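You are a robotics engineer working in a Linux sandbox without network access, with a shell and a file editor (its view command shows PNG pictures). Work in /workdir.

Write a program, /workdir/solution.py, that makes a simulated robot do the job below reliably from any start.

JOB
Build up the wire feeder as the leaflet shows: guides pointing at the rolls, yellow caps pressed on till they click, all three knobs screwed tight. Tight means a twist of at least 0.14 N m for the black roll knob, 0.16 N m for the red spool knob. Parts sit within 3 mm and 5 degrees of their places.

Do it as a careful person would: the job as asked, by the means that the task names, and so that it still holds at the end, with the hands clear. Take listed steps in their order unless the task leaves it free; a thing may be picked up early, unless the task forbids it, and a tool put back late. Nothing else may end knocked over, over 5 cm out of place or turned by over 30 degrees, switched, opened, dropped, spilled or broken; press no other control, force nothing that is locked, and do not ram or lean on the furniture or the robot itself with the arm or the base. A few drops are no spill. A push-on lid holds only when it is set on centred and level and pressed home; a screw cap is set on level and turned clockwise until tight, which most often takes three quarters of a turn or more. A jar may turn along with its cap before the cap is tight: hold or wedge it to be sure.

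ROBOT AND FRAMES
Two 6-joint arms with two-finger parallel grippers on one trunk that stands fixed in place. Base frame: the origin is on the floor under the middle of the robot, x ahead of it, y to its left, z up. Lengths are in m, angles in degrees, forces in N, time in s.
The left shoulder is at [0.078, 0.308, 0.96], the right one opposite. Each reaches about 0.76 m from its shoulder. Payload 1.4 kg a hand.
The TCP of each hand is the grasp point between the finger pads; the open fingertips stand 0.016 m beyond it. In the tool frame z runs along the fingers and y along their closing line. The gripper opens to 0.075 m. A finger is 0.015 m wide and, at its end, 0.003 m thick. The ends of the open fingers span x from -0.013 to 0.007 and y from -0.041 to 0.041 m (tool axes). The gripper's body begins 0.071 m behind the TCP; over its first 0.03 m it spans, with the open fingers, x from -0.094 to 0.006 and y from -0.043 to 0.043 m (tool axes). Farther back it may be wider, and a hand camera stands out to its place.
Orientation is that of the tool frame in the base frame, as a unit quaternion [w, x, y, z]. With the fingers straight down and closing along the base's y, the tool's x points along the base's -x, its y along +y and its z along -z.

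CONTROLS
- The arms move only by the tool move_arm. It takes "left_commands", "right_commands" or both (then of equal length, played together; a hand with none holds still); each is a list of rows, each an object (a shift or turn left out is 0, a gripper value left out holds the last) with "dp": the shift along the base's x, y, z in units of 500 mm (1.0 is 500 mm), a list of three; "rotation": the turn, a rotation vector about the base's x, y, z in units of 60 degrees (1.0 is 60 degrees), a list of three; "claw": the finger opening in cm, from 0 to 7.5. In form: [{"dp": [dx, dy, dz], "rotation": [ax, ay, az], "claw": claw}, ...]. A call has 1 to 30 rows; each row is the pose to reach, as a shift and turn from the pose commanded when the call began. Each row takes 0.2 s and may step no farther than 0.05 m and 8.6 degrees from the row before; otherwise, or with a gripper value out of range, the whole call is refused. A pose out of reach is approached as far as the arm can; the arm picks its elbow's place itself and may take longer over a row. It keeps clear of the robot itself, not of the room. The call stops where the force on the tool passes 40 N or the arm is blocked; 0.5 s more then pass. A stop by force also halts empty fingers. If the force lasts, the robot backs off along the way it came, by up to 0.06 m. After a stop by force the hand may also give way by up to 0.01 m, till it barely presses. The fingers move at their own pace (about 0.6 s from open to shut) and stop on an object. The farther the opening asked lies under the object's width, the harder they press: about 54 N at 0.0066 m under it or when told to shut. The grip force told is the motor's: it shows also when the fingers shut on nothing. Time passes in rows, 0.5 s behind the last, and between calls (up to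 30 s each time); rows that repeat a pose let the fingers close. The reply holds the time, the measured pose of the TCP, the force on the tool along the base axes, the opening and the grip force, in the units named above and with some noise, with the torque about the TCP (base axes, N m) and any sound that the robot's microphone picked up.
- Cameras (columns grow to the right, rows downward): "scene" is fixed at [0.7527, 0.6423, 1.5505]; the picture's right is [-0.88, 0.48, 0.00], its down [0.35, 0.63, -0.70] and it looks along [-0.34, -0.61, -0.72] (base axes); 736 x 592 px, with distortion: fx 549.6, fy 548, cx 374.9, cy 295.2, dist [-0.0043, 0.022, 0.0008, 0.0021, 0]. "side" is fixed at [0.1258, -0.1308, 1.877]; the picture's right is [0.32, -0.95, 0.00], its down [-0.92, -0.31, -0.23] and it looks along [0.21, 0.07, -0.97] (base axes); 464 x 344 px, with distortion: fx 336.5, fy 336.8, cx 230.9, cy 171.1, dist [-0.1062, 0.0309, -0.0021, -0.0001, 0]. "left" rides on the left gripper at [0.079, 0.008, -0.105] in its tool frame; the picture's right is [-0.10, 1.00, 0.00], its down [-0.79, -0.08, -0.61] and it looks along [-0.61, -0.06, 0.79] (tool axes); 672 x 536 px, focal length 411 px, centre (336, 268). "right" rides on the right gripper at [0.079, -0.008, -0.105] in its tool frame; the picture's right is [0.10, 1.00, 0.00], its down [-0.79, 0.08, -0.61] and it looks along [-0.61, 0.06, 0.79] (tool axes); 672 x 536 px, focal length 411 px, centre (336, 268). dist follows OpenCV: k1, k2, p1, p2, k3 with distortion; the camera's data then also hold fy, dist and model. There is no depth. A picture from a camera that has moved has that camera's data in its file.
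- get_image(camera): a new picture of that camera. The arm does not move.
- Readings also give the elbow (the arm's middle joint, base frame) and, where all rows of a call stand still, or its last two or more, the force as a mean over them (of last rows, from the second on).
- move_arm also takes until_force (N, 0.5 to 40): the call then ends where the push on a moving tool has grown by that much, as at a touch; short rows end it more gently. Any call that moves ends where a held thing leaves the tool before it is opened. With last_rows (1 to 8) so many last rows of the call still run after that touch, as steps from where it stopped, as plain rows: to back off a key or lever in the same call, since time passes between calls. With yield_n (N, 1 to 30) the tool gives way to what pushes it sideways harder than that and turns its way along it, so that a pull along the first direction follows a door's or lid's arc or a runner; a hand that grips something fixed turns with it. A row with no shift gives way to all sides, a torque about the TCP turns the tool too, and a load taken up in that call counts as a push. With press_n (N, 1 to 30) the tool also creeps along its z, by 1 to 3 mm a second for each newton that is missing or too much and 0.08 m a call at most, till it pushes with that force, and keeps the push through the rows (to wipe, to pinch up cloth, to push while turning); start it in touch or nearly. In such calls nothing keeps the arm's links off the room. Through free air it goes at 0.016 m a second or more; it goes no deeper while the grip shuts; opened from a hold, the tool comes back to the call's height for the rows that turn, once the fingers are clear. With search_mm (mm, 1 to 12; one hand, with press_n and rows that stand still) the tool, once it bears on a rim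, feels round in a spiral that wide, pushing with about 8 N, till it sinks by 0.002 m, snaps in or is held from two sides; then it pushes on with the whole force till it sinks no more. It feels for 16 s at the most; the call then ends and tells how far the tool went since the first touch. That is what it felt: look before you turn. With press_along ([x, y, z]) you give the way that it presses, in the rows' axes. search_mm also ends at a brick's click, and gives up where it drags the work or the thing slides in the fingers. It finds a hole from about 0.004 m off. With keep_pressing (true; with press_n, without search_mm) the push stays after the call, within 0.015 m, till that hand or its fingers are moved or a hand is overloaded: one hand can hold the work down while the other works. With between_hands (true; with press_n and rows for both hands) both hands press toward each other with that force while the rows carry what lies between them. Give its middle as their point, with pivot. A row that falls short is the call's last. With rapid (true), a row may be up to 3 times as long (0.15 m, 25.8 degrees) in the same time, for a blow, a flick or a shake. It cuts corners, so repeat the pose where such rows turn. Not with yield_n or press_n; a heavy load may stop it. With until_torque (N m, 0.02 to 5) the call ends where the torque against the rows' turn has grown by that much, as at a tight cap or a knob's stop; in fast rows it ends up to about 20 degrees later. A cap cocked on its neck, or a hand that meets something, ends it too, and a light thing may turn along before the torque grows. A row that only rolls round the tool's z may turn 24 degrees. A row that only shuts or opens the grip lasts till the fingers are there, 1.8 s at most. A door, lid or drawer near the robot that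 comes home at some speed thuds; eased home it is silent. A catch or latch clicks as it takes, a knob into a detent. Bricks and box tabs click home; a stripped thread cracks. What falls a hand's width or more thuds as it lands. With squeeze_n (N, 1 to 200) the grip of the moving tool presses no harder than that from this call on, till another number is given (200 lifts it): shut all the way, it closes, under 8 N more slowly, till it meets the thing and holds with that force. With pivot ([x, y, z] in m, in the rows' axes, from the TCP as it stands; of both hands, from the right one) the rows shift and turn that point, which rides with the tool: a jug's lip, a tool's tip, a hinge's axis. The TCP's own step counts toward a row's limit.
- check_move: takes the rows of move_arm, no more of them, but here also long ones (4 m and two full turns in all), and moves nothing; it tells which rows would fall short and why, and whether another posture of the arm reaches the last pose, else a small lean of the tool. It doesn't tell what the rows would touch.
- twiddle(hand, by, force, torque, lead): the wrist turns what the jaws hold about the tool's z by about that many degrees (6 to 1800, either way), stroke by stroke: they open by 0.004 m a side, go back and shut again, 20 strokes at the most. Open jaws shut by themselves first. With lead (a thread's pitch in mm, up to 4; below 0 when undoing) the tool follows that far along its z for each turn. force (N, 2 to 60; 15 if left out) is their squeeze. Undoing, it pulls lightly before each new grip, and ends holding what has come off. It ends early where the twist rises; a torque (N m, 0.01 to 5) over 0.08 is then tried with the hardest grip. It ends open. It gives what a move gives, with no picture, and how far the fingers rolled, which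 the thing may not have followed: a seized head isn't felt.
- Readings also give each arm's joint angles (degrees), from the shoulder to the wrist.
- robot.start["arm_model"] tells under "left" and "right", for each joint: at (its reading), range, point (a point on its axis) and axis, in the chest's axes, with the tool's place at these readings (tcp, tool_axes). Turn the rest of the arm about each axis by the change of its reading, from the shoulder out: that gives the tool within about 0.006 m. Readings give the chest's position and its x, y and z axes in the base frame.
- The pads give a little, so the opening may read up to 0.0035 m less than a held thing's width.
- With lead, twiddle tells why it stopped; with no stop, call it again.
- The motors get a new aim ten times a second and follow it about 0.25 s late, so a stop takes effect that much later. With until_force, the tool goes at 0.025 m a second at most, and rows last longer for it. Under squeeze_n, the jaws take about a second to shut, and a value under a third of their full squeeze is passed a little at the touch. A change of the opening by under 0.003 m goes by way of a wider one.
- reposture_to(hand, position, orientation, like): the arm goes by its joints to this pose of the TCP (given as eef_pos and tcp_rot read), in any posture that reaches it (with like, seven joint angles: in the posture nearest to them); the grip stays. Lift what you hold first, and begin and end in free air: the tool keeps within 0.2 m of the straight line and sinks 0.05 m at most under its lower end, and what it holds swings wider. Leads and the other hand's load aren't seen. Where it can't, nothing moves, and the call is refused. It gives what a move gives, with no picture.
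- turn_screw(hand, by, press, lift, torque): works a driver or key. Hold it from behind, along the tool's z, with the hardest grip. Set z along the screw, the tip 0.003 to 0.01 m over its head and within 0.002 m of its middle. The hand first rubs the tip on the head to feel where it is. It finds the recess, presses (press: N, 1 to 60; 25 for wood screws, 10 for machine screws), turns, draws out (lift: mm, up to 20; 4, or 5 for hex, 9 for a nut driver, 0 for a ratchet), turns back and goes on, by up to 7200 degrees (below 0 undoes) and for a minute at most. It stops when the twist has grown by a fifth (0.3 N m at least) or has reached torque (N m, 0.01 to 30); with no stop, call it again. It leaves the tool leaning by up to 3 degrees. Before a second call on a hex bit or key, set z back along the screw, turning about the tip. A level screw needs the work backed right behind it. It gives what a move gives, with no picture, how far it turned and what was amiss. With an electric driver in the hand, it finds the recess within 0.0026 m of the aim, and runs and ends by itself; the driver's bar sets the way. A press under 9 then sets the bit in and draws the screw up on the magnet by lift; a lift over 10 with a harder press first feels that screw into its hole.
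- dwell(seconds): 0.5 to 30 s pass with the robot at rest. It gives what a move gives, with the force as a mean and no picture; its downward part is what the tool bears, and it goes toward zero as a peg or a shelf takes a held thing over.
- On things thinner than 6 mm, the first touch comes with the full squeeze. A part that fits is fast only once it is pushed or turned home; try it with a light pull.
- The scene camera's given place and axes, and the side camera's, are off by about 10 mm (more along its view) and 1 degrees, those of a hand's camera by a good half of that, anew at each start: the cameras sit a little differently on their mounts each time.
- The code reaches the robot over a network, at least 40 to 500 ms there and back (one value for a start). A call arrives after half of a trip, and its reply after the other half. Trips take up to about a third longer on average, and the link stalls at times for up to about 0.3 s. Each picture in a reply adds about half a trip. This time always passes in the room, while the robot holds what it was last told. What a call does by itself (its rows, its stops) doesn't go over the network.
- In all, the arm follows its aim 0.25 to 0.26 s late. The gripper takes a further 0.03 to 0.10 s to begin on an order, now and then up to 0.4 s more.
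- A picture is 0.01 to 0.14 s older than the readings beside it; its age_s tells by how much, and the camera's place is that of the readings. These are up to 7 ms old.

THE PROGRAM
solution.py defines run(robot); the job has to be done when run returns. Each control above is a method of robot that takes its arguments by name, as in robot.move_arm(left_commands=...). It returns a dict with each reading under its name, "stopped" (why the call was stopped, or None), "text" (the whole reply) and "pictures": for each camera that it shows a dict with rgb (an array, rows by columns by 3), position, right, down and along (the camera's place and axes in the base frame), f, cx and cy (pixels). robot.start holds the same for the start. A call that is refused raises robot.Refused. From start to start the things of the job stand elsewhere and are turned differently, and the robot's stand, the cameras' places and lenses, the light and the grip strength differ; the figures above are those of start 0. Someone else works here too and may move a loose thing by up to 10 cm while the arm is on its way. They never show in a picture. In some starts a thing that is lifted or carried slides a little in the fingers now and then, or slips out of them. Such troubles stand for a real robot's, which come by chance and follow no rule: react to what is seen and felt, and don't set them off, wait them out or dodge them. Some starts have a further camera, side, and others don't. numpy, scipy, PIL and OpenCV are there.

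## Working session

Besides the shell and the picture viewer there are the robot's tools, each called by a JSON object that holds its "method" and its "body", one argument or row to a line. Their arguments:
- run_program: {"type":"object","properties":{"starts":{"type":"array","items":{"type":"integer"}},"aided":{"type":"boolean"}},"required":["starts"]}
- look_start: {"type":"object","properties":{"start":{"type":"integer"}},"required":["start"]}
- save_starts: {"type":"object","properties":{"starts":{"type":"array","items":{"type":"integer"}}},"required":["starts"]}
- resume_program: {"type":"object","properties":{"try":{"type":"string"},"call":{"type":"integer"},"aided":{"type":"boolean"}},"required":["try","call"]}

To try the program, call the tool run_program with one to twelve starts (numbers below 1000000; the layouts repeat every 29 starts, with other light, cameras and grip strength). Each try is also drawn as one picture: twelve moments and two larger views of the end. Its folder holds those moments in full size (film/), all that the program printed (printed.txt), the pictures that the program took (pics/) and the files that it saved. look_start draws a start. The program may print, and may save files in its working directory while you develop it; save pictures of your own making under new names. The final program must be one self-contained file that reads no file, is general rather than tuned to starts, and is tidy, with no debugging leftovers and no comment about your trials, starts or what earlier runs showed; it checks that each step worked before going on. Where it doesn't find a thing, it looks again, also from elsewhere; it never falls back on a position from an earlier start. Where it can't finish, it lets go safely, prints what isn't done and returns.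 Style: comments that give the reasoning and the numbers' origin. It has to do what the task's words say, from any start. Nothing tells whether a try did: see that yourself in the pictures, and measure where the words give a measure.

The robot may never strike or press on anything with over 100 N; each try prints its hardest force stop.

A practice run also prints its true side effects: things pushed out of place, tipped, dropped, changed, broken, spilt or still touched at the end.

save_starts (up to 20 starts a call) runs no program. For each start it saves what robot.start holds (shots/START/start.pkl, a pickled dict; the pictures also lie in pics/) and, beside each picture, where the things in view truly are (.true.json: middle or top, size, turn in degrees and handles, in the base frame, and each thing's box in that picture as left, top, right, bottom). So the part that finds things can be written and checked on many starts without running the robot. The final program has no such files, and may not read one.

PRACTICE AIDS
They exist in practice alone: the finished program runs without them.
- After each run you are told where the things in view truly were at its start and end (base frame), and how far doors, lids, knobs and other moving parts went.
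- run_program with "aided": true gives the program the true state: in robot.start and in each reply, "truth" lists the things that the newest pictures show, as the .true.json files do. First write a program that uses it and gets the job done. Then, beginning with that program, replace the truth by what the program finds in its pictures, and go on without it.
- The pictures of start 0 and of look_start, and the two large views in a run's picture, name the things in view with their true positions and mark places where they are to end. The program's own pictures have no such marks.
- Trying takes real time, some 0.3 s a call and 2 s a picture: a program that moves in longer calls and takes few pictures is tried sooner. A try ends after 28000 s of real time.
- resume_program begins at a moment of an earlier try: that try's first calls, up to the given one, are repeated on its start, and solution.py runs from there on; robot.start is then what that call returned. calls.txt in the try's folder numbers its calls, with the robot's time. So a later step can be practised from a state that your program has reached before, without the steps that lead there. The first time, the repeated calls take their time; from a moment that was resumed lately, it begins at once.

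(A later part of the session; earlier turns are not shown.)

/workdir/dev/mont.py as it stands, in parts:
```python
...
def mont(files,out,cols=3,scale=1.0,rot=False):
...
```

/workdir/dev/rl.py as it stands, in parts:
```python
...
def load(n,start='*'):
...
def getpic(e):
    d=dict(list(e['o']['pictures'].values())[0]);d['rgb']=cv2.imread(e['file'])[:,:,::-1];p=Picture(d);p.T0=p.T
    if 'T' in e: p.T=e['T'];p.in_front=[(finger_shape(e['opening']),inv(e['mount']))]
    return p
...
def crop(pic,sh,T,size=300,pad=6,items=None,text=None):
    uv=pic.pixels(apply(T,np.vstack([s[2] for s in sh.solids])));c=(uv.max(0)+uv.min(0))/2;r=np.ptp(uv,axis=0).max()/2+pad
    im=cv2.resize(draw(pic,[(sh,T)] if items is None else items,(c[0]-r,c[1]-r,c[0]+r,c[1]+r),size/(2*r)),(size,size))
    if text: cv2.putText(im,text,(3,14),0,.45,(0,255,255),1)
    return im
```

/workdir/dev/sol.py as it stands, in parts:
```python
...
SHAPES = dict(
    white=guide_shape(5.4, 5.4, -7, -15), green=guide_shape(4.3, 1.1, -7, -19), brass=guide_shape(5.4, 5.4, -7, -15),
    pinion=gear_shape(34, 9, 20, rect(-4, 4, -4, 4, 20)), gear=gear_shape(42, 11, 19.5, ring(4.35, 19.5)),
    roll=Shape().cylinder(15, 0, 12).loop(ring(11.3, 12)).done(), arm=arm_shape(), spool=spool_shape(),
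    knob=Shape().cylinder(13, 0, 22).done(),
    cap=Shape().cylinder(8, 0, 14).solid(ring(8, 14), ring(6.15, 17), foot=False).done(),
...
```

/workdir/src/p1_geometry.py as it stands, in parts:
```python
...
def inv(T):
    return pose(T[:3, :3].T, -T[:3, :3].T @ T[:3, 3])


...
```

```bash
cd /workdir; cat dev/e_common.py dev/e1.py dev/parts1.py dev/mont.py
```

```text
NAMES={'white inlet guide':'white','green middle guide':'green','brass outlet guide':'brass','brass pinion':'pinion','grey drive gear':'gear','steel feed roll':'roll','red pressure arm':'arm','blue wire spool':'spool','black roll knob':'knob','yellow pivot cap':'cap','red spool knob':'nut'}
PERIOD=dict(white=360,brass=360,green=180,pinion=180,gear=360/42,roll=1,arm=360,spool=120,knob=1,cap=1,nut=45)
GR=dict(white=(14,16,32),green=(14,16,32),brass=(14,16,32),pinion=(18,10,20),gear=(22,10,19.5),roll=(30,2.5,12),arm=(58,10,24),knob=(26,6,22),cap=(16,3,15),nut=(36,6,20))
U=np.array([1e3]*3+[1/DEG]*3)
def park(arm):
    y=1 if arm.side=='left' else -1
    arm.swing(np.array([25*y,-15,10,-5,0,0])*DEG,claw=OPEN)
def setup(robot,sides):
    cal=Calibration();arms={s:Arm(robot,s,cal) for s in SIDES}
    pics={c:Picture(p) for c,p in robot.start['pictures'].items()}
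    c,f=max(((c,find_plate(p,0.78)) for c,p in pics.items()),key=lambda x:x[1].score if x[1] else 0);T=pics[c].T@f.view
    cal.x[:4]=*T[:3,3],yaw_of(T);cal.unpack()
    for s,a in arms.items():
        f=a.find_fingers(pics[s]);a.mount=inv(f.view);print(s,'fingers',round(f.score,2));a.reset_command(a.q);park(a)
    for s in sides: print('seen',arms[s].calibrate());park(arms[s])
    print(cal.x[:4]*U[:4]);print([cal.backlash[s]/DEG for s in sides])
    return cal,arms
def locate(pic,kind,T0,wide=True):
    sh=SHAPES[kind];best=[]
    for y in np.arange(0,PERIOD[kind],3 if kind in('gear','pinion') else 15):
        best.append(Fit(pic,sh,inv(pic.T)@T0@pose(rz(y*DEG)),spread(5,1,.3,10),(6,3,1.5,.8)))
    f=max(best,key=lambda f:f.score)
    return Fit(pic,sh,f.view,spread(3,1,.3,5),(1.5,.8))
def grasp_pose(kind,heading,pitch):
    w,floor,top=GR[kind];R=rz(heading)@ry(-pitch)@FINGERS_DOWN
    z=floor+16.4*np.cos(pitch)+6.4*abs(np.sin(pitch));mid=(floor+top)/2
    return pose(R,np.array([0,0,mid*MM])-R[:,2]*(z-mid)*MM/np.cos(pitch))
def settle(arm,T,tol=1.2*MM,n=4,tag=''):
    for k in range(n):
        e=untwist(inv(T)@arm.tool)
        print('  ',tag,e*U)
        if norm(e[:3])<tol or k==n-1:break
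        arm.follow([arm.solve(T)],rest=2)
def truth_of(robot,kind,near):
    ts=[t for t in robot.truth if NAMES.get(t['name'])==kind]
    return min(ts,key=lambda t:norm(np.array(t['centre'])-near)) if ts else None
def plan(arm,kind,P,goal):
    best=None
    hs={'white':[0,180],'green':[0,180],'brass':[0,180],'arm':[90,270]}.get(kind,range(0,360,15))
    ys={'white':[0],'brass':[0],'green':[0,180],'arm':[0],'pinion':[0,90,180,270]}.get(kind,range(0,360,15))
    if kind in('white','green','brass'): hs=[0,90,180,270];GR[kind]=(14,20.5,32)
    for pitch in range(0,46,5):
        for h in hs:
            G=grasp_pose(kind,h*DEG,pitch*DEG);q=arm.solve(shift(z=.04)@P@G,8*MM,5*DEG)
            if q is None:continue
            for y in ys:
                E=goal@pose(rz(y*DEG));q2=arm.solve(shift(z=.04)@E@G,8*MM,5*DEG)
                if q2 is None:continue
                c=pitch/20+q[5]**2*.3+q2[5]**2*.5
                if best is None or c<best[0]:best=c,G,E,pitch,q,q2
    if best:print(' plan pitch',best[3],best[4]/DEG,best[5]/DEG)
    return best and best[1:3]
def above(arm,T,z=0.9):
    for k in range(0,30):
        d=unit((T[:3,3]-BASE[arm.side])*[1,1,0]);q=arm.solve(shift(*(-d*k*.005+[0,0,max(0,z-T[2,3])]))@T,6*MM)
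        if q is not None:return q
def pick(robot,arm,kind,xy,goal):
    cal=arm.calibration;z=cal.plate[2,3]-PLATE_HEIGHT;P=shift(*xy,z);b=np.arctan2(*(P[:3,3]-BASE[arm.side])[1::-1])
    for pitch in range(0,50,5):
        T=P@grasp_pose(kind,b,pitch*DEG)@shift(.02,0,-.06)
        if arm.solve(T,8*MM) is not None:break
    arm.swing(above(arm,arm.tool));arm.swing(above(arm,T),claw=OPEN);arm.go(T,rest=2);pic=arm.look();f=locate(pic,kind,P);P=pic.T@f.view
    print(kind,'seen',round(f.score,2),P[:3,3]*1e3,round(yaw_of(P)/DEG),xy);P=pose(rz(yaw_of(P)),P[:3,3]);note('seen',part=kind,P=P)
    r=plan(arm,kind,P,goal)
    if not r:print('no plan');return
    G,E=r
    arm.swing(above(arm,P@G,.83),claw=min(OPEN,(GR[kind][0]+16)*MM));arm.go(shift(z=.02)@P@G,rest=2);settle(arm,shift(z=.02)@P@G,n=2,tag='hover')
    pic=arm.look();f=Fit(pic,SHAPES[kind],inv(pic.T)@P,spread(2,1,.2,2));P2=pic.T@f.view;print('  again',round(f.score,2),untwist(inv(P)@P2)*U);P=pose(rz(yaw_of(P2)),P2[:3,3]);note('seen',part=kind,P=P)
    arm.go(P@G,step=.005,rest=2);settle(arm,P@G,tag='grasp',n=3)
    arm.grip(0);pic=arm.look();H=inv(arm.tool)@P;H=shift(y=-H[1,3])@H
    f=Fit(pic,SHAPES[kind],inv(arm.mount)@H,spread(2,.5,.5,3));H=arm.mount@f.view;print('  shut',arm.opening,arm.reply[arm.side+'_gripper_force'],round(f.score,2),untwist(G@H)*U);note('held',part=kind,H=H)
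    arm.go(shift(z=.03)@arm.tool,step=.01);arm.swing(above(arm,arm.tool))
    return H,E
def inhand(robot,arm,kind,H,placed=(),plate=True):
    pic=arm.look();f=Fit(pic,SHAPES[kind],inv(arm.mount)@H,spread(1,.5,.5,2),(2,1.2,.8));H2=arm.mount@f.view;note('held',part=kind,H=H2)
    s=f'  held {f.score:.2f} {untwist(inv(H)@H2)*U}'
    if plate:
        pic.in_front.append((SHAPES[kind],f.view));cal=arm.calibration
        g=Fit(pic,PLATE,inv(pic.T)@cal.plate,spread(1,1,.2,.2),(3,1.5,.8),[(SHAPES[k],inv(pic.T)@T) for k,T in placed])
        old=arm.tool;arm.correction=cal.plate@inv(g.view)@inv(pic.T)@arm.correction;s+=f' plate {g.score:.2f} {g.count} {untwist(inv(old)@arm.tool)*U}'
    t=truth_of(robot,kind,arm.tool[:3,3])
    if t: s+=f" true-est {(np.array(t['centre'])-apply(arm.tool@H2,[0,0,t['size'][2]/2]))*1e3} tilt {t['tilt']}"
    print(s);return H2
def run(robot):
    truth=robot.start['truth']
    cal,arms=setup(robot,SIDES);arm=arms['right'];placed=[]
    S=STUDS[1]
    for kind,xy,z,yaw,mouth in (('brass',SOCKETS[2],0,180,7),('pinion',SHAFT,0,0,15.4),('gear',S,0,0,30),('roll',S,8,0,19.5),('knob',S,20,0,30)):
        t=min((t for t in truth if NAMES.get(t['name'])==kind),key=lambda t:t['centre'][1]);arm.correction=np.eye(4)
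        goal=cal.plate@pose(rz(yaw*DEG),np.r_[xy,z]*MM)
        r=pick(robot,arm,kind,t['centre'][:2],goal)
        if not r:continue
        H,E=r;up=lambda h:shift(z=(mouth-z+h)*MM)@E@inv(H)
        def where(tag):
            D=inv(E)@arm.tool@H;print('  ',tag,np.r_[(arm.tool@H)[:3,3]-E[:3,3],rotvec(D[:3,:3])]*U,'F',arm.reply['right_wrist_force'],'lead',(arm.command-arm.q)/DEG)
        arm.swing(above(arm,up(20)));arm.go(up(15),rest=2);H=inhand(robot,arm,kind,H,placed)
        arm.go(up(4),step=.003,rest=2);H=inhand(robot,arm,kind,H,placed);settle(arm,up(3),.7*MM,tag='align');where('pre')
        q0=arm.command
        arm.send([arm.command]*10,press_n=10,search_mm=4,press_along=[0,0,-1]);print(arm.reply['stopped'],'|',arm.reply['text'].split('chest axes')[-1][55:]);where('pressed')
        H=inhand(robot,arm,kind,H,placed);where('pressed')
        if kind=='knob':
            for k in range(2):
                o=robot.twiddle(hand='right',by=720,force=20,torque=0.2,lead=1.25);arm.read(o);print(o['stopped'],o['text'].split('chest axes')[-1][55:]);where('twiddled');arm.look();print(truth_of(robot,kind,E[:3,3]))
        arm.grip((GR[kind][0]+8)*MM);arm.send([above(arm,cal.tool('right',arm.command),.87)]);arm.reset_command(above(arm,up(50)));arm.look();print(truth_of(robot,kind,E[:3,3]),E[:3,3]*1e3);placed.append((kind,E))
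from edge0 import *; from logs import *; from mont import mont
import json,sys
np.set_printoptions(precision=2,suppress=True,linewidth=200)
L,P=load('../runs/006_start0')
th=json.load(open('../shots/0/pics/000_scene.true.json'))['things']
def xcyl(s,r0,r1,x0,x1,z,n=16,**k):
    M=ry(np.pi/2*np.sign(x1-x0))
    return s.solid(ring(r0,0,n=n)@M.T+[x0,0,z],ring(r1,0,n=n)@M.T+[x1,0,z],**k)
def guide(p,c):
    s=Shape(1,c).box(-p['a'],p['a'],-p['a'],p['a'],0,32);xcyl(s,p['r0'],p['r1'],7,p['l'],p['h']);xcyl(s,p['rb'],p['rb'],-7,-p['lb'],p['h']);return s.done()
def green(p,c):
    s=Shape(1,c).box(-p['a'],p['a'],-p['a'],p['a'],0,32);xcyl(s,p['r0'],p['r1'],7,p['l'],p['h']);xcyl(s,p['r0'],p['r1'],-7,-p['l'],p['h']);return s.done()
def pinion(p,c): return Shape(1,c).cyl(p['R'],0,p['h']).cyl(p['r'],p['h'],p['H']).mark(rect(-p['q'],p['q'],-p['q'],p['q'],p['H']),.5).done()
def gear(p,c): return Shape(1,c).cyl(p['R'],0,p['h']).cyl(p['r'],p['h'],p['H']).mark(ring(p['q'],p['H'])).done()
def roll(p,c): return Shape(1,c).cyl(15,0,p['H']).mark(ring(p['q'],p['H'])).done()
def arm(p,c):
    s=Shape(1,c).box(-29,29,-p['b'],p['b2'],0,p['H']).box(-p['t'],p['t'],-p['tl'],-p['b'],p['t0'],p['t1']).cyl(p['rr'],p['r0'],p['r1'],0,-p['ry'])
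    return s.mark(ring(p['q'],p['H'],-p['d'],0)).mark(ring(p['q2'],p['H'],p['d'],0)).mark(ring(p['rs'],p['t1']+.5,0,-p['ry'])).done()
def spool(p,c):
    s=Shape(1.5,c).cyl(50,0,p['f'],n=48).cyl(p['w'],p['f'],p['H']-p['f'],n=48).cyl(50,p['H']-p['f'],p['H'],n=48)
    return s.mark(ring(p['c'],p['H'])).mark(ring(p['to'],p['Ht'])).mark(ring(p['ti'],p['Ht'])).done()
def knob(p,c): return Shape(1,c).cyl(13,0,p['h'],inner=False).cyl(p['r'],p['h'],p['H']).done()
def cap(p,c): return Shape(1,c).cyl(8,0,p['h']).cyl(8,p['h'],p['H'],r1=p['r'],foot=False).done()
def red(p,c):
    s=Shape(1,c).cyl(18,0,p['h']).cyl(p['r'],p['h'],p['H'],edges=False).mark(ring(p['q'],p['H']))
    W=np.array([[p['r'],-p['w0']],[p['R'],-p['w1']],[p['R'],p['w1']],[p['r'],p['w0']]])
    loop=np.vstack([np.c_[W,[p['H']]*4]@rz(k*np.pi/4).T for k in range(8)])
    for k in range(8): s.solid(loop[4*k:4*k+4]*[1,1,0]+[0,0,p['h']],loop[4*k:4*k+4],edges=False)
    return s.mark(loop).done()
M={'white':(guide,dict(a=7,r0=4,r1=1.5,l=21,h=14,rb=5.5,lb=13),360),'green':(green,dict(a=7,r0=4,r1=1.5,l=19,h=14),180),
'pinion':(pinion,dict(R=17.5,h=8,r=9,H=20,q=4.1),90),'gear':(gear,dict(R=21.5,h=8,r=10,H=19.5,q=4.3),1),'feed roll':(roll,dict(H=12,q=11.5),1),
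'arm':(arm,dict(b=9,b2=9,H=24,t=7,tl=27,t0=20,t1=24,rr=12,r0=10,r1=18,ry=22,q=4.3,q2=4.3,d=20,rs=3.3),360),'wire spool':(spool,dict(f=3,w=44,H=45,c=26,to=10,ti=8.3,Ht=45),1),
'black':(knob,dict(h=2,r=12.5,H=22),1),'cap':(cap,dict(h=15,H=17,r=6),1),'red spool':(red,dict(h=3,r=14.5,R=17.8,w0=4,w1=2,H=20,q=5),45)}
def search(pic,sh,T,R=40):
    T=shift_search(pic,sh,T,R);return fit(pic,sh,T,[.01]*3+[.04,.04,.1],(3,1.5,.8))
ims=[];out={}
for key,(make,par,sym) in M.items():
    V=[];sh=make(par,None)
    for k,e in enumerate(P[42:]):
        t=th[k//2]
        if not(key in t['name'] or key=='white' and 'outlet' in t['name']):continue
        pic=getpic(e);best=None
        for y in np.arange(0,sym,10):
            r=search(pic,sh,inv(pic.T)@pose(rz(np.radians(y)),t['centre'][:2]+[.74]))
            if best is None or r[2]>best[2]:best=r
        V.append([pic,best[0]]);W=pic.T@best[0];print(t['name'],t['yaw'],np.degrees(np.arctan2(W[1,0],W[0,0])).round(),(W[:3,3]-t['centre'])*1000)
    refine_dims(make,par,V,[k for k in par if k not in {'pinion':['H'],'gear':['H']}.get(key,[])],(3,2,2,1.5,1.5,1,1,.7,.7,.7))
    sh=make(par,None);out[key]=(par,[v[1] for v in V])
    for pic,T in V[-2:]:
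        uv=pic.px(apply(T,sh.P));c=(uv.max(0)+uv.min(0))/2;r=np.ptp(uv,axis=0).max()/2+6
        ims.append(cv2.resize(draw(pic,[(sh,T)],(c[0]-r,c[1]-r,c[0]+r,c[1]+r),300/(2*r)),(300,300)))
pickle.dump(out,open('parts1.pkl','wb'))
mont(ims,'../v/a.jpg',5)
import sys,cv2,numpy as np,os
def mont(files,out,cols=3,scale=1.0,rot=False):
    ims=[]
    for f in files:
        im=cv2.imread(f) if isinstance(f,str) else f
        if rot: im=im[::-1,::-1].copy()
        if scale!=1: im=cv2.resize(im,None,fx=scale,fy=scale,interpolation=cv2.INTER_AREA if scale<1 else cv2.INTER_CUBIC)
        if ims: im=cv2.resize(im,ims[0].shape[1::-1])
        if isinstance(f,str): cv2.putText(im,os.path.basename(f)[:-4],(4,16),0,0.5,(0,255,255),1)
        ims.append(im)
    while len(ims)%cols: ims.append(ims[0]*0)
    cv2.imwrite(out,np.vstack([np.hstack(ims[i:i+cols]) for i in range(0,len(ims),cols)]))
if __name__=='__main__':
    mont(sys.argv[5:],sys.argv[1],int(sys.argv[2]),float(sys.argv[3]),sys.argv[4]=='r')
```

```bash
cd /workdir; cat dev/e2.py; sed -n 85,128p dev/edge0.py; cat runs/012_start0/printed.txt; python -c "
import json;print(json.dumps(json.load(open('shots/0/pics/000_scene.true.json')))[:3500])"
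```

```text
def run(robot):
    cal,arms=setup(robot,['right']);arm=arms['right'];rng=np.random.default_rng(0);f=arm.friction
    p=apply(cal.plate,np.r_[STUDS[1],70]*MM);b=np.arctan2(*(p-BASE['right'])[1::-1])
    for pitch in range(0,40,5):
        T=pose(rz(b)@ry(-pitch*DEG)@FINGERS_DOWN,p)
        if arm.solve(T,40*MM) is not None:break
    arm.swing(above(arm,T),claw=.04);arm.go(T,rest=2);arm.look();q0=arm.joints
    note('A')
    for k in (0,.15,.3,.6,.3,.15,0,-.15,-.3,-.6,-.3,-.15,0):
        arm.send([q0+k*f]*2)
        if abs(k)==.6:arm.look()
    arm.look();note('B')
    for it in range(40):
        q=arm.joints;A=rng.uniform(1.2,2.8,6)*rng.choice([-1,1],6)*f*[0,0,0,1,1,1]
        A=np.where(np.abs(q-q0)>1*DEG,-np.sign(q-q0)*np.abs(A),A);q[:3]=q0[:3]
        note('pulse',A=A);arm.send([q+A,q,q])
        if it<10:arm.look()
    arm.look();note('C')
    for it in range(14):
        g=q0+rng.uniform(-.3,.3,6)*DEG*[0,0,0,1,1,1];m=np.array([0,0,0,1,1,1])
        note('wig',g=g);arm.send([g+m*(k*DEG+s*f) for k,s in((-1.5,-1),(-1.5,-1),(-.4,1),(0,1),(0,1),(0,1),(0,.5))])
    note('D');q=arm.joints;arm.send([q]*2);arm.look()
    for k in (1.2,1.5,1.8,2.1,2.4,2.7,3.0,-.3,-.6,-.9,-1.2,-1.5):
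        arm.send([q+np.eye(6)[1]*k*DEG])
        if k in(3.0,-1.5):arm.look()
    note('E')
    for it in range(10):
        T2=shift(*rng.uniform(-.01,.01,2),0)@T;arm.go(shift(z=.03)@T2);note('goal',T=T2,q=arm.solve(T2));arm.go(T2,step=.01,rest=2)
            g=np.c_[n,-(n*C[:,:2]).sum(1)/C[:,2]]*pic.f/C[:,2:]@T[:3,:3]
            J=np.c_[g,np.cross(sh.P[i],g)];W=k/(1.5*sig)**2;H=J.T@(J*W[:,None])
            T=T@twist(np.linalg.solve(H+Pr,J.T@(W*(m-e))-Pr@untwist(inv(T0)@T)))
    return T,H,k.mean()/0.8
def draw(pic,items,box=None,z=2,gamma=0.75):
    x0,y0,x1,y1=box or (0,0,pic.rgb.shape[1],pic.rgb.shape[0])
    im=cv2.warpAffine((255*(pic.rgb[:,:,::-1]/255.)**gamma).astype(np.uint8),np.array([[z,0,-x0*z],[0,z,-y0*z]],float),(int((x1-x0)*z),int((y1-y0)*z)),flags=cv2.INTER_CUBIC)
    for sh,T in items:
        for p in (measure(pic,sh,T,3)[1]-[x0,y0])*z: cv2.circle(im,tuple(np.round(p).astype(int).tolist()),1 if z>2 else 0,(255,0,255),-1)
    return im
def shift_search(pic,sh,T,R=30):
    i,uv,n,_,_=measure(pic,sh,T,3)
    if len(i)>400: k=np.linspace(0,len(i)-1,400).astype(int);uv,n=uv[k],n[k]
    if not hasattr(pic,'maps'):
        pic.maps=[]
        for a in np.arange(12)*np.pi/12:
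            m=np.linalg.norm(pic.gx*np.float32(np.cos(a))+pic.gy*np.float32(np.sin(a)),axis=2);c=np.linalg.norm(pic.gy*np.float32(np.cos(a))-pic.gx*np.float32(np.sin(a)),axis=2)
            m=np.maximum(m-1.5*c,0);m=m*m/(m*m+25);pic.maps.append(np.pad(cv2.GaussianBlur(m,(0,0),1.5)-cv2.GaussianBlur(m,(0,0),6),100))
    acc=0
    for (u,v),a in zip(np.round(uv).astype(int)+100,np.round(np.arctan2(n[:,1],n[:,0])/np.pi*12).astype(int)%12): acc=acc+pic.maps[a][v-R:v+R+1,u-R:u+R+1]
    dv,du=np.array(np.unravel_index(acc.argmax(),acc.shape))-R
    a=unit(np.r_[(uv.mean(0)-pic.c)/pic.f,1]);b=unit(np.r_[(uv.mean(0)+[du,dv]-pic.c)/pic.f,1])
    return twist(np.r_[0,0,0,np.cross(a,b)])@T
def rough_mask(rgb):
    d=(cv2.GaussianBlur(rgb,(0,0),1.5).astype(int));d=((np.abs(d[...,1]-d[...,0])<9)&(d.max(2)<110)).astype(np.uint8);d[:205]=0;d[440:]=1
    d=cv2.morphologyEx(d,cv2.MORPH_OPEN,np.ones((4,4)));n,l=cv2.connectedComponents(d);return cv2.dilate((l==l[530,336]).astype(np.uint8),np.ones((15,15)))
def getpic(e):
    return Pic(cv2.imread(e['file'])[:,:,::-1].copy(),list(e['o']['pictures'].values())[0])
def refine_dims(make,par,views,free=None,sched=(3,1.5,1,0.7),sd=(.02,.02,.02,.2,.2,.2),psd=None):
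    """views: list of [pic,T]"""
    free=free or list(par)
    for sig in sched:
        sh=make(par,None);dP=np.stack([(make({**par,k:par[k]+.01},sh.used).P-sh.P)/.01 for k in free],2)
        A=np.eye(len(free))*0.3;b=np.zeros(len(free));keep=[];sc=[]
        for v in views:
            pic=v[0];v[1],_,s=fit(pic,sh,v[1],sd,(sig,));T=v[1];sc.append(s)
            i,uv,n,off,w=measure(pic,sh,T,int(2.5*sig+3));C=apply(T,sh.P[i]);m,k=soft(np.zeros(len(i)),off,w,sig)
            g=np.c_[n,-(n*C[:,:2]).sum(1)/C[:,2]]*pic.f/C[:,2:]@T[:3,:3];J=np.c_[g,np.cross(sh.P[i],g)];G=np.einsum('ij,ijk->ik',g,dP[i])
            Hi=np.linalg.inv(J.T@(J*k[:,None])+np.diag(1/np.array(sd)**2));X=G.T@(J*k[:,None])
            A+=G.T@(G*k[:,None])-X@Hi@X.T;b+=G.T@(k*m)-X@Hi@J.T@(k*m);keep.append((Hi,X,J.T@(k*m)))
        d=np.linalg.solve(A,b)
        for k,x in zip(free,d):par[k]+=x
        for v,(Hi,X,r) in zip(views,keep):v[1]=v[1]@twist(Hi@(r-X.T@d))
    print(np.round(sc,2),{k:round(float(v),2) for k,v in par.items()})
left fingers 0.94
right fingers 0.97
seen 6
seen 6
[511.62 -52.52 775.21 -90.02]
[[-0.91  1.2  -0.63 -2.59  2.02 -1.6 ]
 [-0.14 -0.13 -0.02 -0.03 -0.06 -0.11]
 [-0.02 -0.03  0.01 -0.12 -0.07  0.05]
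 [-0.93  0.4   0.6  -3.08  1.39  4.56]
 [-0.22  0.01  0.05 -0.07 -0.06 -0.14]
 [-0.02 -0.01  0.01  0.18 -0.    0.  ]]
brass seen 0.67 [ 364.2  -277.25  731.51] -69 [0.357, -0.275]
 plan pitch 0 [ -2.3   22.09  28.59 -48.76  -1.32 -70.  ] [ 20.66  48.7  -26.76 -19.69  -1.34  65.69]
   hover [ 1.69 -0.34  1.53 -0.01  0.37  0.73]
   hover [-1.29  0.79 -0.46 -0.13 -0.1   0.17]
  again 0.71 [ 3.08  0.21 -2.64  0.09 -0.07  2.03]
   grasp [ 2.6   0.2  -1.31 -0.04  0.13 -0.14]
   grasp [ 0.8   1.36 -0.77 -0.18 -0.13 -0.23]
   grasp [ 1.03  2.33 -0.97 -0.23  0.26  0.29]
  shut 0.0132 53.7 0.65 [ 1.14 -0.01 -1.52 -0.36 -0.84  0.95]
  held 0.66 [-0.08 -0.06  0.14 -0.25 -0.13 -0.79] plate 0.94 371 [-1.99 -2.24 -1.59  0.12  0.03  0.1 ] true-est [-11.43   2.31  10.49] tilt 0
  held 0.65 [-0.03 -0.1   0.11 -0.04 -0.08  0.03] plate 0.92 360 [ 1.02 -0.16 -0.13  0.08  0.07  0.09] true-est [-12.     2.72   9.86] tilt 0
   align [-2.46  0.47 -1.96  0.05 -0.78 -0.08]
   align [ 1.08  2.64 -0.53 -0.58  0.09  0.55]
   align [ 0.13 -0.94 -0.66  0.2   0.02 -0.13]
   align [-0.1   0.6  -0.21 -0.15 -0.25  0.37]
   pre [-0.69  0.27 10.22  0.14 -0.25 -0.38] F [-5.3, -1.7, -0.9] lead [-0.19  0.98 -0.71  0.78  0.8  -0.89]
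None | .0001, 1.0]]
   pressed [ 1.79  1.85 -3.47 -1.58 -0.43 -1.45] F [-2.8, 0.9, 7.7] lead [-0.36  1.13 -4.2   5.77  1.2   0.21]
  held 0.67 [ 0.03  0.25  0.12 -0.07 -0.23 -0.01] plate 0.83 311 [ 0.36  1.16 -0.18 -0.08  0.06 -0.17] true-est [-11.15   2.59   9.82] tilt 1
   pressed [ 0.15  2.08 -3.02 -1.5  -0.59 -1.23] F [-2.8, 0.9, 7.7] lead [-0.42  1.07 -4.04  5.61  1.2   0.22]
{'name': 'brass outlet guide', 'centre': [0.486, -0.181, 0.799], 'size': [0.034, 0.014, 0.032], 'yaw': -90.0, 'tilt': 13, 'foot_top_z': [0.782, 0.817]} [ 500.42 -185.52  775.21]
pinion seen 0.69 [ 393.23 -488.25  741.5 ] 127 [0.393, -0.484]
 plan pitch 0 [-27.93  41.91  -4.09 -35.71  -1.22   1.27] [ 26.6   57.01 -39.69 -15.23  -1.22  -0.25]
   hover [ 2.26 -0.52  0.93 -0.33 -0.22 -0.05]
   hover [ 3.47 -1.14  0.57  0.17  0.76  0.38]
  again 0.63 [-0.94  1.1   1.33  0.01  0.05 -0.03]
   grasp [ 1.27  0.66  1.3  -0.3   0.21 -0.32]
   grasp [ 2.    0.77 -0.33 -0.1   0.43  0.39]
   grasp [-0.2  -0.88  0.86  0.12  0.01 -0.41]
  shut 0.0183 54.4 0.71 [-0.83  0.65  0.27 -0.13  0.17 -1.78]
  held 0.64 [-0.26 -0.11 -0.43  0.21  0.14  2.28] plate 0.91 505 [-2.06  0.22 -1.04  0.28 -0.16  0.08] true-est [-6.9   6.44 -3.3 ] tilt 1
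  held 0.66 [-0.17 -0.32 -0.19 -0.21 -0.12 -1.24] plate 0.94 509 [ 0.63  0.    0.85 -0.04  0.07  0.15] true-est [-6.74  6.16 -2.24] tilt 1
   align [-0.8   2.18 -6.64 -0.13 -0.26  0.99]
   align [-0.7   0.22 -5.35 -0.05 -0.24  0.09]
   align [-1.16  1.27 -4.95  0.03 -0.34  0.06]
   align [-0.95  1.2  -5.26 -0.23 -0.36 -0.32]
   pre [ 0.31  1.71 23.66 -0.38  0.19  0.32] F [4.8, 3.7, 7.0] lead [-0.32  1.7   1.43 -1.42  0.82  0.92]
None | .0001, 1.0]]
   pressed [ 3.5   3.52 21.77 -2.31  4.53  1.09] F [5.9, 3.2, 10.7] lead [-0.43  7.3  -8.96  7.88  0.92  0.33]
  held 0.42 [ 0.36  0.23 -0.11  0.27 -0.23  1.32] plate 0.93 531 [-0.24 -0.54 -1.36  0.01 -0.09 -0.04] true-est [-8.67  5.61 -0.8 ] tilt 11
   pressed [ 3.33  3.25 22.63 -1.98  4.35  2.56] F [5.9, 3.2, 10.7] lead [-0.49  7.2  -8.87  7.82  0.94  0.29]
{'name': 'brass pinion', 'centre': [0.462, -0.086, 0.8], 'size': [0.036, 0.036, 0.02], 'yaw': 84.0, 'tilt': 31, 'foot_top_z': [0.781, 0.818]} [ 467.1  -107.5   775.21]
gear seen 0.28 [ 368.89 -142.73  736.16] 11 [0.367, -0.137]
 plan pitch 0 [ 27.73  35.46   8.57 -41.94  -1.22  -5.47] [ 21.96  57.77 -41.12 -14.54  -1.22   4.39]
   hover [ 0.9   2.22  2.54 -0.56  0.15 -0.21]
   hover [-0.74 -0.25 -2.56 -0.07  0.16 -0.53]
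  again 0.23 [ 1.44 -0.56 -0.56  0.01 -0.04 -0.11]
   grasp [-0.17  3.08 -1.52 -0.44 -0.01 -0.25]
   grasp [ 1.11  1.32 -0.12 -0.29 -0.   -0.42]
   grasp [ 1.47  1.38 -1.71 -0.16  0.32 -0.24]
  shut 0.0204 53.8 0.26 [ 1.38 -0.56 -1.79  0.18 -0.13 -0.13]
  held 0.27 [-0.14  0.32  0.02  0.09  0.24  1.2 ] plate 0.85 514 [-2.45  0.31 -1.6   0.21 -0.18  0.22] true-est [-5.24  7.11  3.28] tilt 1
  held 0.27 [-0.   -0.02  0.06  0.08  0.1  -0.5 ] plate 0.86 515 [ 0.55  0.38  1.   -0.05  0.03  0.02] true-est [-5.2   7.24  4.16] tilt 0
   align [-0.62  4.41 -0.67 -0.42 -0.05  0.01]
   align [-0.73  3.35 -0.64 -0.34 -0.49 -0.41]
   align [-2.14  2.52 -7.8  -0.06 -0.38 -0.29]
   align [ 3.42  3.05  0.14 -0.2   0.59 -0.51]
   pre [-4.78  0.93 32.82  0.05  0.62  0.51] F [1.8, 1.8, 5.0] lead [-0.39  1.45  0.31 -0.84 -0.8   0.85]
None | 1.0]]
   pressed [-4.61  1.2  32.49 -0.26  0.9   1.  ] F [0.0, 1.6, 6.8] lead [-0.54  0.88  1.26 -1.51 -0.53  0.54]
  held 0.28 [-0.07 -0.18  0.12  0.08  0.16 -0.27] plate 0.87 483 [-0.04 -0.68 -1.16 -0.01 -0.09 -0.06] true-est [-5.5   6.66  4.  ] tilt 1
   pressed [-4.55  0.78 33.79 -0.14  1.05  0.91] F [0.0, 1.6, 6.8] lead [-0.59  0.84  1.33 -1.62 -0.56  0.48]
{'name': 'grey drive gear', 'centre': [0.497, -0.124, 0.796], 'size': [0.044, 0.044, 0.02], 'yaw': 78.0, 'tilt': 135, 'foot_top_z': [0.77, 0.822]} [ 484.88 -143.51  775.21]
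roll seen 0.8 [ 516.16 -355.59  732.81] 3 [0.51, -0.349]
 plan pitch 0 [ -5.21  62.52 -38.79 -21.61  -1.22   4.55] [ 21.96  57.76 -41.21 -14.44  -1.22   4.39]
   hover [ 2.44 -1.77  4.39 -0.46  0.58  0.05]
   hover [ 2.06 -2.45  3.24 -0.14  0.41  0.48]
  again 0.75 [ 1.91  0.32 -1.26 -0.02  0.02  0.17]
   grasp [-9.21 -3.59 -6.04  0.02 -1.74  0.09]
   grasp [-6.04 -2.87 -5.11  0.31 -1.26  0.53]
   grasp [ 3.85 -0.19 -1.84 -0.22  0.93 -0.13]
  shut 0.0282 53.9 0.76 [ 5.38 -0.07 -1.83 -0.38 -1.48 -0.18]
  held 0.76 [ 0.05 -0.04 -0.18 -0.2   0.03  0.02] plate 0.82 422 [-2.07  0.23 -1.52  0.12 -0.16  0.18] true-est [-11.81   2.74   6.87] tilt 2
  held 0.80 [-0.02 -0.04  0.01 -0.    0.03 -0.14] plate 0.80 449 [ 0.24 -0.36  0.99  0.18  0.1   0.09] true-est [-11.92   2.76   7.07] tilt 1
   align [1.77 4.36 1.79 0.   0.84 0.12]
   align [ 1.54  3.37  2.86 -0.14  0.67 -0.72]
   align [ 1.64  2.71  3.62  0.07  0.52 -0.13]
   align [ 4.29  3.97 -0.61 -0.46  1.31 -0.54]
   pre [-6.21  1.21 15.15  0.47  1.31  0.54] F [-1.8, 0.7, -2.4] lead [-0.39 -1.59 -1.25  0.95  0.72  0.94]
None | 1.0]]
   pressed [-1.57  2.56 -9.01  0.27 -0.44  0.81] F [-0.9, -0.8, 7.8] lead [-0.35 -1.97 -5.77  7.61  0.64  0.64]
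  held 0.71 [ 0.12  0.06 -0.2   0.    0.27 -0.25] plate 0.77 405 [ 1.12 -0.6  -1.21 -0.08  0.04 -0.1 ] true-est [-11.42   2.68   6.97] tilt 0
   pressed [-2.48  1.86 -8.18  0.32 -0.03  0.79] F [-0.9, -0.8, 7.8] lead [-0.41 -2.04 -5.69  7.51  0.69  0.59]
{'name': 'steel feed roll', 'centre': [0.47, -0.139, 0.788], 'size': [0.03, 0.03, 0.012], 'yaw': 136.0, 'tilt': 0, 'foot_top_z': [0.782, 0.794]} [ 484.88 -143.51  783.21]
knob seen 0.83 [ 526.48 -569.26  730.66] 15 [0.519, -0.56]
 plan pitch 15 [-29.11  67.53 -49.9  -30.55  -1.24  -4.67] [ 21.02  38.63 -11.48 -39.82   1.33   5.  ]
   hover [ 4.38 -2.22  3.41 -0.12  0.86  0.51]
   hover [-7.41 -3.2  -2.31 -0.   -1.24 -0.23]
  again 0.76 [ 0.99 -1.34  1.49 -0.17  0.17  0.47]
   grasp [-0.88 -1.8   0.63 -0.16 -0.28  0.76]
   grasp [-1.28 -2.27 -1.09 -0.01  0.01 -0.12]
   grasp [-1.52 -2.09 -2.43  0.18 -0.17  0.58]
  shut 0.0249 54.0 0.73 [-1.26  1.03 -3.04  0.12  0.6   0.04]
  held 0.70 [0.01 0.26 0.02 0.11 0.17 0.13] plate 0.84 532 [-1.71  0.04 -0.91  0.06 -0.23 -0.02] true-est [-12.97   1.34   8.15] tilt 1
  held 0.71 [ 0.04 -0.05 -0.03 -0.04  0.19 -0.07] plate 0.85 554 [1.   0.26 1.14 0.1  0.12 0.06] true-est [-13.03   1.04   8.48] tilt 1
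   align [-2.87  8.27 -0.46 -0.14  0.08 -0.51]
   align [-0.64  1.1  -0.97 -0.08 -0.07 -0.39]
   align [ 2.01  1.65  3.51 -0.11  0.62  0.27]
   align [ 0.68  1.32  1.67 -0.13  0.18 -0.39]
   pre [-0.92  1.03 11.21  0.14  0.11  0.41] F [3.3, 2.3, -0.7] lead [-0.18 -2.28  0.62 -0.65  0.57  0.91]
None | 1.0]]
   pressed [ 3.78 -0.61  5.53 -1.34 -1.04  1.18] F [-2.9, 0.9, 9.1] lead [ 0.09 -1.77 -1.95  2.97  0.15 -0.07]
  held 0.66 [ 0.02  0.05 -0.03  0.33  0.06 -0.08] plate 0.83 560 [ 0.71  1.9  -0.83 -0.12  0.06 -0.12] true-est [-13.44   1.4    8.66] tilt 0
   pressed [ 1.76  1.25  6.13 -0.85 -0.95  1.39] F [-2.9, 0.9, 9.1] lead [ 0.04 -1.86 -1.78  2.82  0.15 -0.11]
the twist at the wrist rose to the torque asked for ingers rolled: 37.0
strokes: 2
stopped: the twist at the wrist rose to the torque asked for
   twiddled [  2.59   0.66   5.35   5.79  -7.22 -36.97] F [-0.9, -0.6, 0.3] lead [ 3.27 -1.58 -3.03  3.59  1.38 35.81]
{'name': 'black roll knob', 'centre': [0.473, -0.141, 0.821], 'size': [0.026, 0.026, 0.022], 'yaw': -19.0, 'tilt': 0, 'foot_top_z': [0.81, 0.832]}
None ingers rolled: 87.0
strokes: 4
   twiddled [  11.62   14.13  -15.93   25.9   -25.07 -123.21] F [-1.9, -0.6, 1.5] lead [  5.92   2.94 -21.73  16.99  -0.63 123.52]
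{'name': 'black roll knob', 'centre': [0.473, -0.141, 0.82], 'size': [0.026, 0.026, 0.022], 'yaw': -105.0, 'tilt': 0, 'foot_top_z': [0.809, 0.831]}
{'name': 'black roll knob', 'centre': [0.473, -0.141, 0.82], 'size': [0.026, 0.026, 0.022], 'yaw': -99.0, 'tilt': 0, 'foot_top_z': [0.809, 0.831]} [ 484.88 -143.51  795.21]
calls 179 real 516 cpu 6
{"time_s": 0.0, "things": [{"name": "white inlet guide", "centre": [0.387, 0.125, 0.756], "size": [0.034, 0.014, 0.032], "yaw": 122.0, "tilt": 0, "foot_top_z": [0.74, 0.772], "box": [406, 342, 425, 361]}, {"name": "green middle guide", "centre": [0.524, 0.243, 0.756], "size": [0.038, 0.014, 0.032], "yaw": -80.0, "tilt": 0, "foot_top_z": [0.74, 0.772], "box": [372, 426, 388, 446]}, {"name": "brass outlet guide", "centre": [0.357, -0.275, 0.756], "size": [0.034, 0.014, 0.032], "yaw": 112.0, "tilt": 0, "foot_top_z": [0.74, 0.772], "box": [330, 216, 343, 232]}, {"name": "brass pinion", "centre": [0.393, -0.484, 0.75], "size": [0.036, 0.036, 0.02], "yaw": 37.0, "tilt": 0, "foot_top_z": [0.74, 0.76], "box": [279, 178, 295, 191]}, {"name": "grey drive gear", "centre": [0.361, 0.033, 0.75], "size": [0.044, 0.044, 0.02], "yaw": -81.0, "tilt": 0, "foot_top_z": [0.74, 0.759], "box": [390, 308, 415, 329]}, {"name": "steel feed roll", "centre": [0.366, 0.279, 0.746], "size": [0.03, 0.03, 0.012], "yaw": 143.0, "tilt": 0, "foot_top_z": [0.74, 0.752], "box": [466, 407, 485, 427]}, {"name": "red pressure arm", "centre": [0.584, 0.207, 0.752], "size": [0.058, 0.043, 0.025], "yaw": -70.0, "tilt": 0, "foot_top_z": [0.74, 0.765], "box": [313, 422, 348, 459]}, {"name": "grey drive gear", "centre": [0.367, -0.137, 0.75], "size": [0.044, 0.044, 0.02], "yaw": -148.0, "tilt": 0, "foot_top_z": [0.74, 0.759], "box": [349, 258, 370, 275]}, {"name": "steel feed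 roll", "centre": [0.51, -0.349, 0.746], "size": [0.03, 0.03, 0.012], "yaw": 107.0, "tilt": 0, "foot_top_z": [0.74, 0.752], "box": [253, 223, 268, 235]}, {"name": "red pressure arm", "centre": [0.623, -0.396, 0.752], "size": [0.058, 0.043, 0.025], "yaw": 53.0, "tilt": 0, "foot_top_z": [0.74, 0.765], "box": [196, 217, 220, 242]}, {"name": "blue wire spool", "centre": [0.705, 0.309, 0.762], "size": [0.1, 0.1, 0.045], "yaw": -89.0, "tilt": 0, "foot_top_z": [0.74, 0.785], "box": [249, 483, 325, 570]}, {"name": "black roll knob", "centre": [0.467, 0.391, 0.751], "size": [0.026, 0.026, 0.022], "yaw": -84.0, "tilt": 0, "foot_top_z": [0.74, 0.762], "box": [454, 490, 473, 514]}, {"name": "yellow pivot cap", "centre": [0.436, 0.313, 0.748], "size": [0.016, 0.016, 0.017], "yaw": -141.0, "tilt": 0, "foot_top_z": [0.74, 0.757], "box": [445, 444, 457, 458]}, {"name": "black roll knob", "centre": [0.519, -0.56, 0.751], "size": [0.026, 0.026, 0.022], "yaw": -34.0, "tilt": 0, "foot_top_z": [0.74, 0.762], "box": [222, 174, 234, 188]}, {"name": "yellow pivot cap", "centre": [0.401, -0.419, 0.748], "size": [0.016, 0.016, 0.017], "yaw": -5.0, "tilt": 0, "foot_top_z": [0.74, 0.757], "box": [290, 194, 297, 204]}, {"name": "red spool knob", "centre": [0.471, -0.446, 0.75], "size": [0.036, 0.036, 0.02], "yaw": 103.0, "tilt": 0, "foot_top_z": [0.74, 0.76], "box": [254, 192, 270, 208]}]}
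```

View /workdir/start0/pics/000_scene.png

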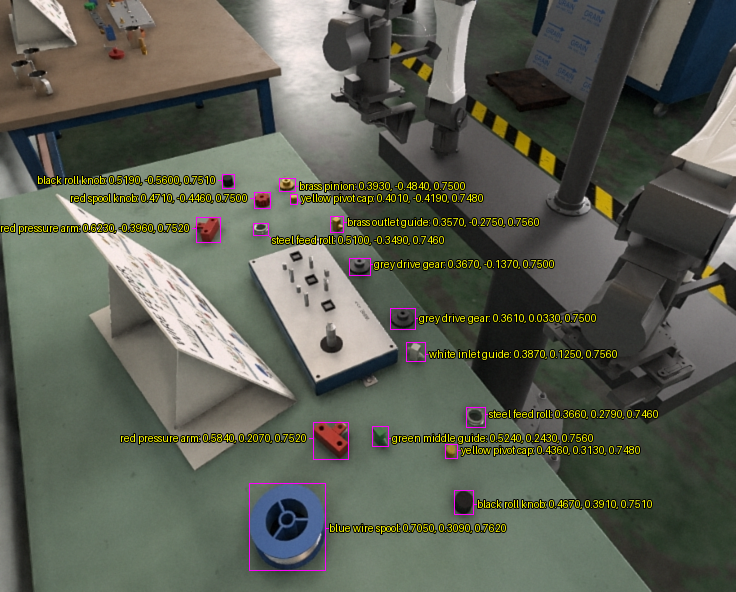

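```bash
cd /workdir/dev; cat > t.py <<'E'
from rl import *; from mont import mont
L,P=load(12)
ims=[]
for k,e in enumerate(P):
    n=[x for x in e['notes'] if x['tag'] in('seen','held')]
    if n and n[0]['part'] in('brass','pinion','gear'):
        n=n[0];pic=getpic(e);T=inv(pic.T)@n['P'] if n['tag']=='seen' else inv(e['mount'])@n['H']
        print(k,n['tag'],n['part'])
        ims.append(crop(pic,SHAPES[n['part']],T,400,12,items=[],text=str(k)))
mont([im for i,im in enumerate(ims) if i%5 in(0,1,3)],'../v/a.jpg',3)
E
python t.py
```

```text
12 seen brass
13 seen brass
14 held brass
15 held brass
16 held brass
17 held brass
19 seen pinion
20 seen pinion
21 held pinion
22 held pinion
23 held pinion
24 held pinion
26 seen gear
27 seen gear
28 held gear
29 held gear
30 held gear
31 held gear
```

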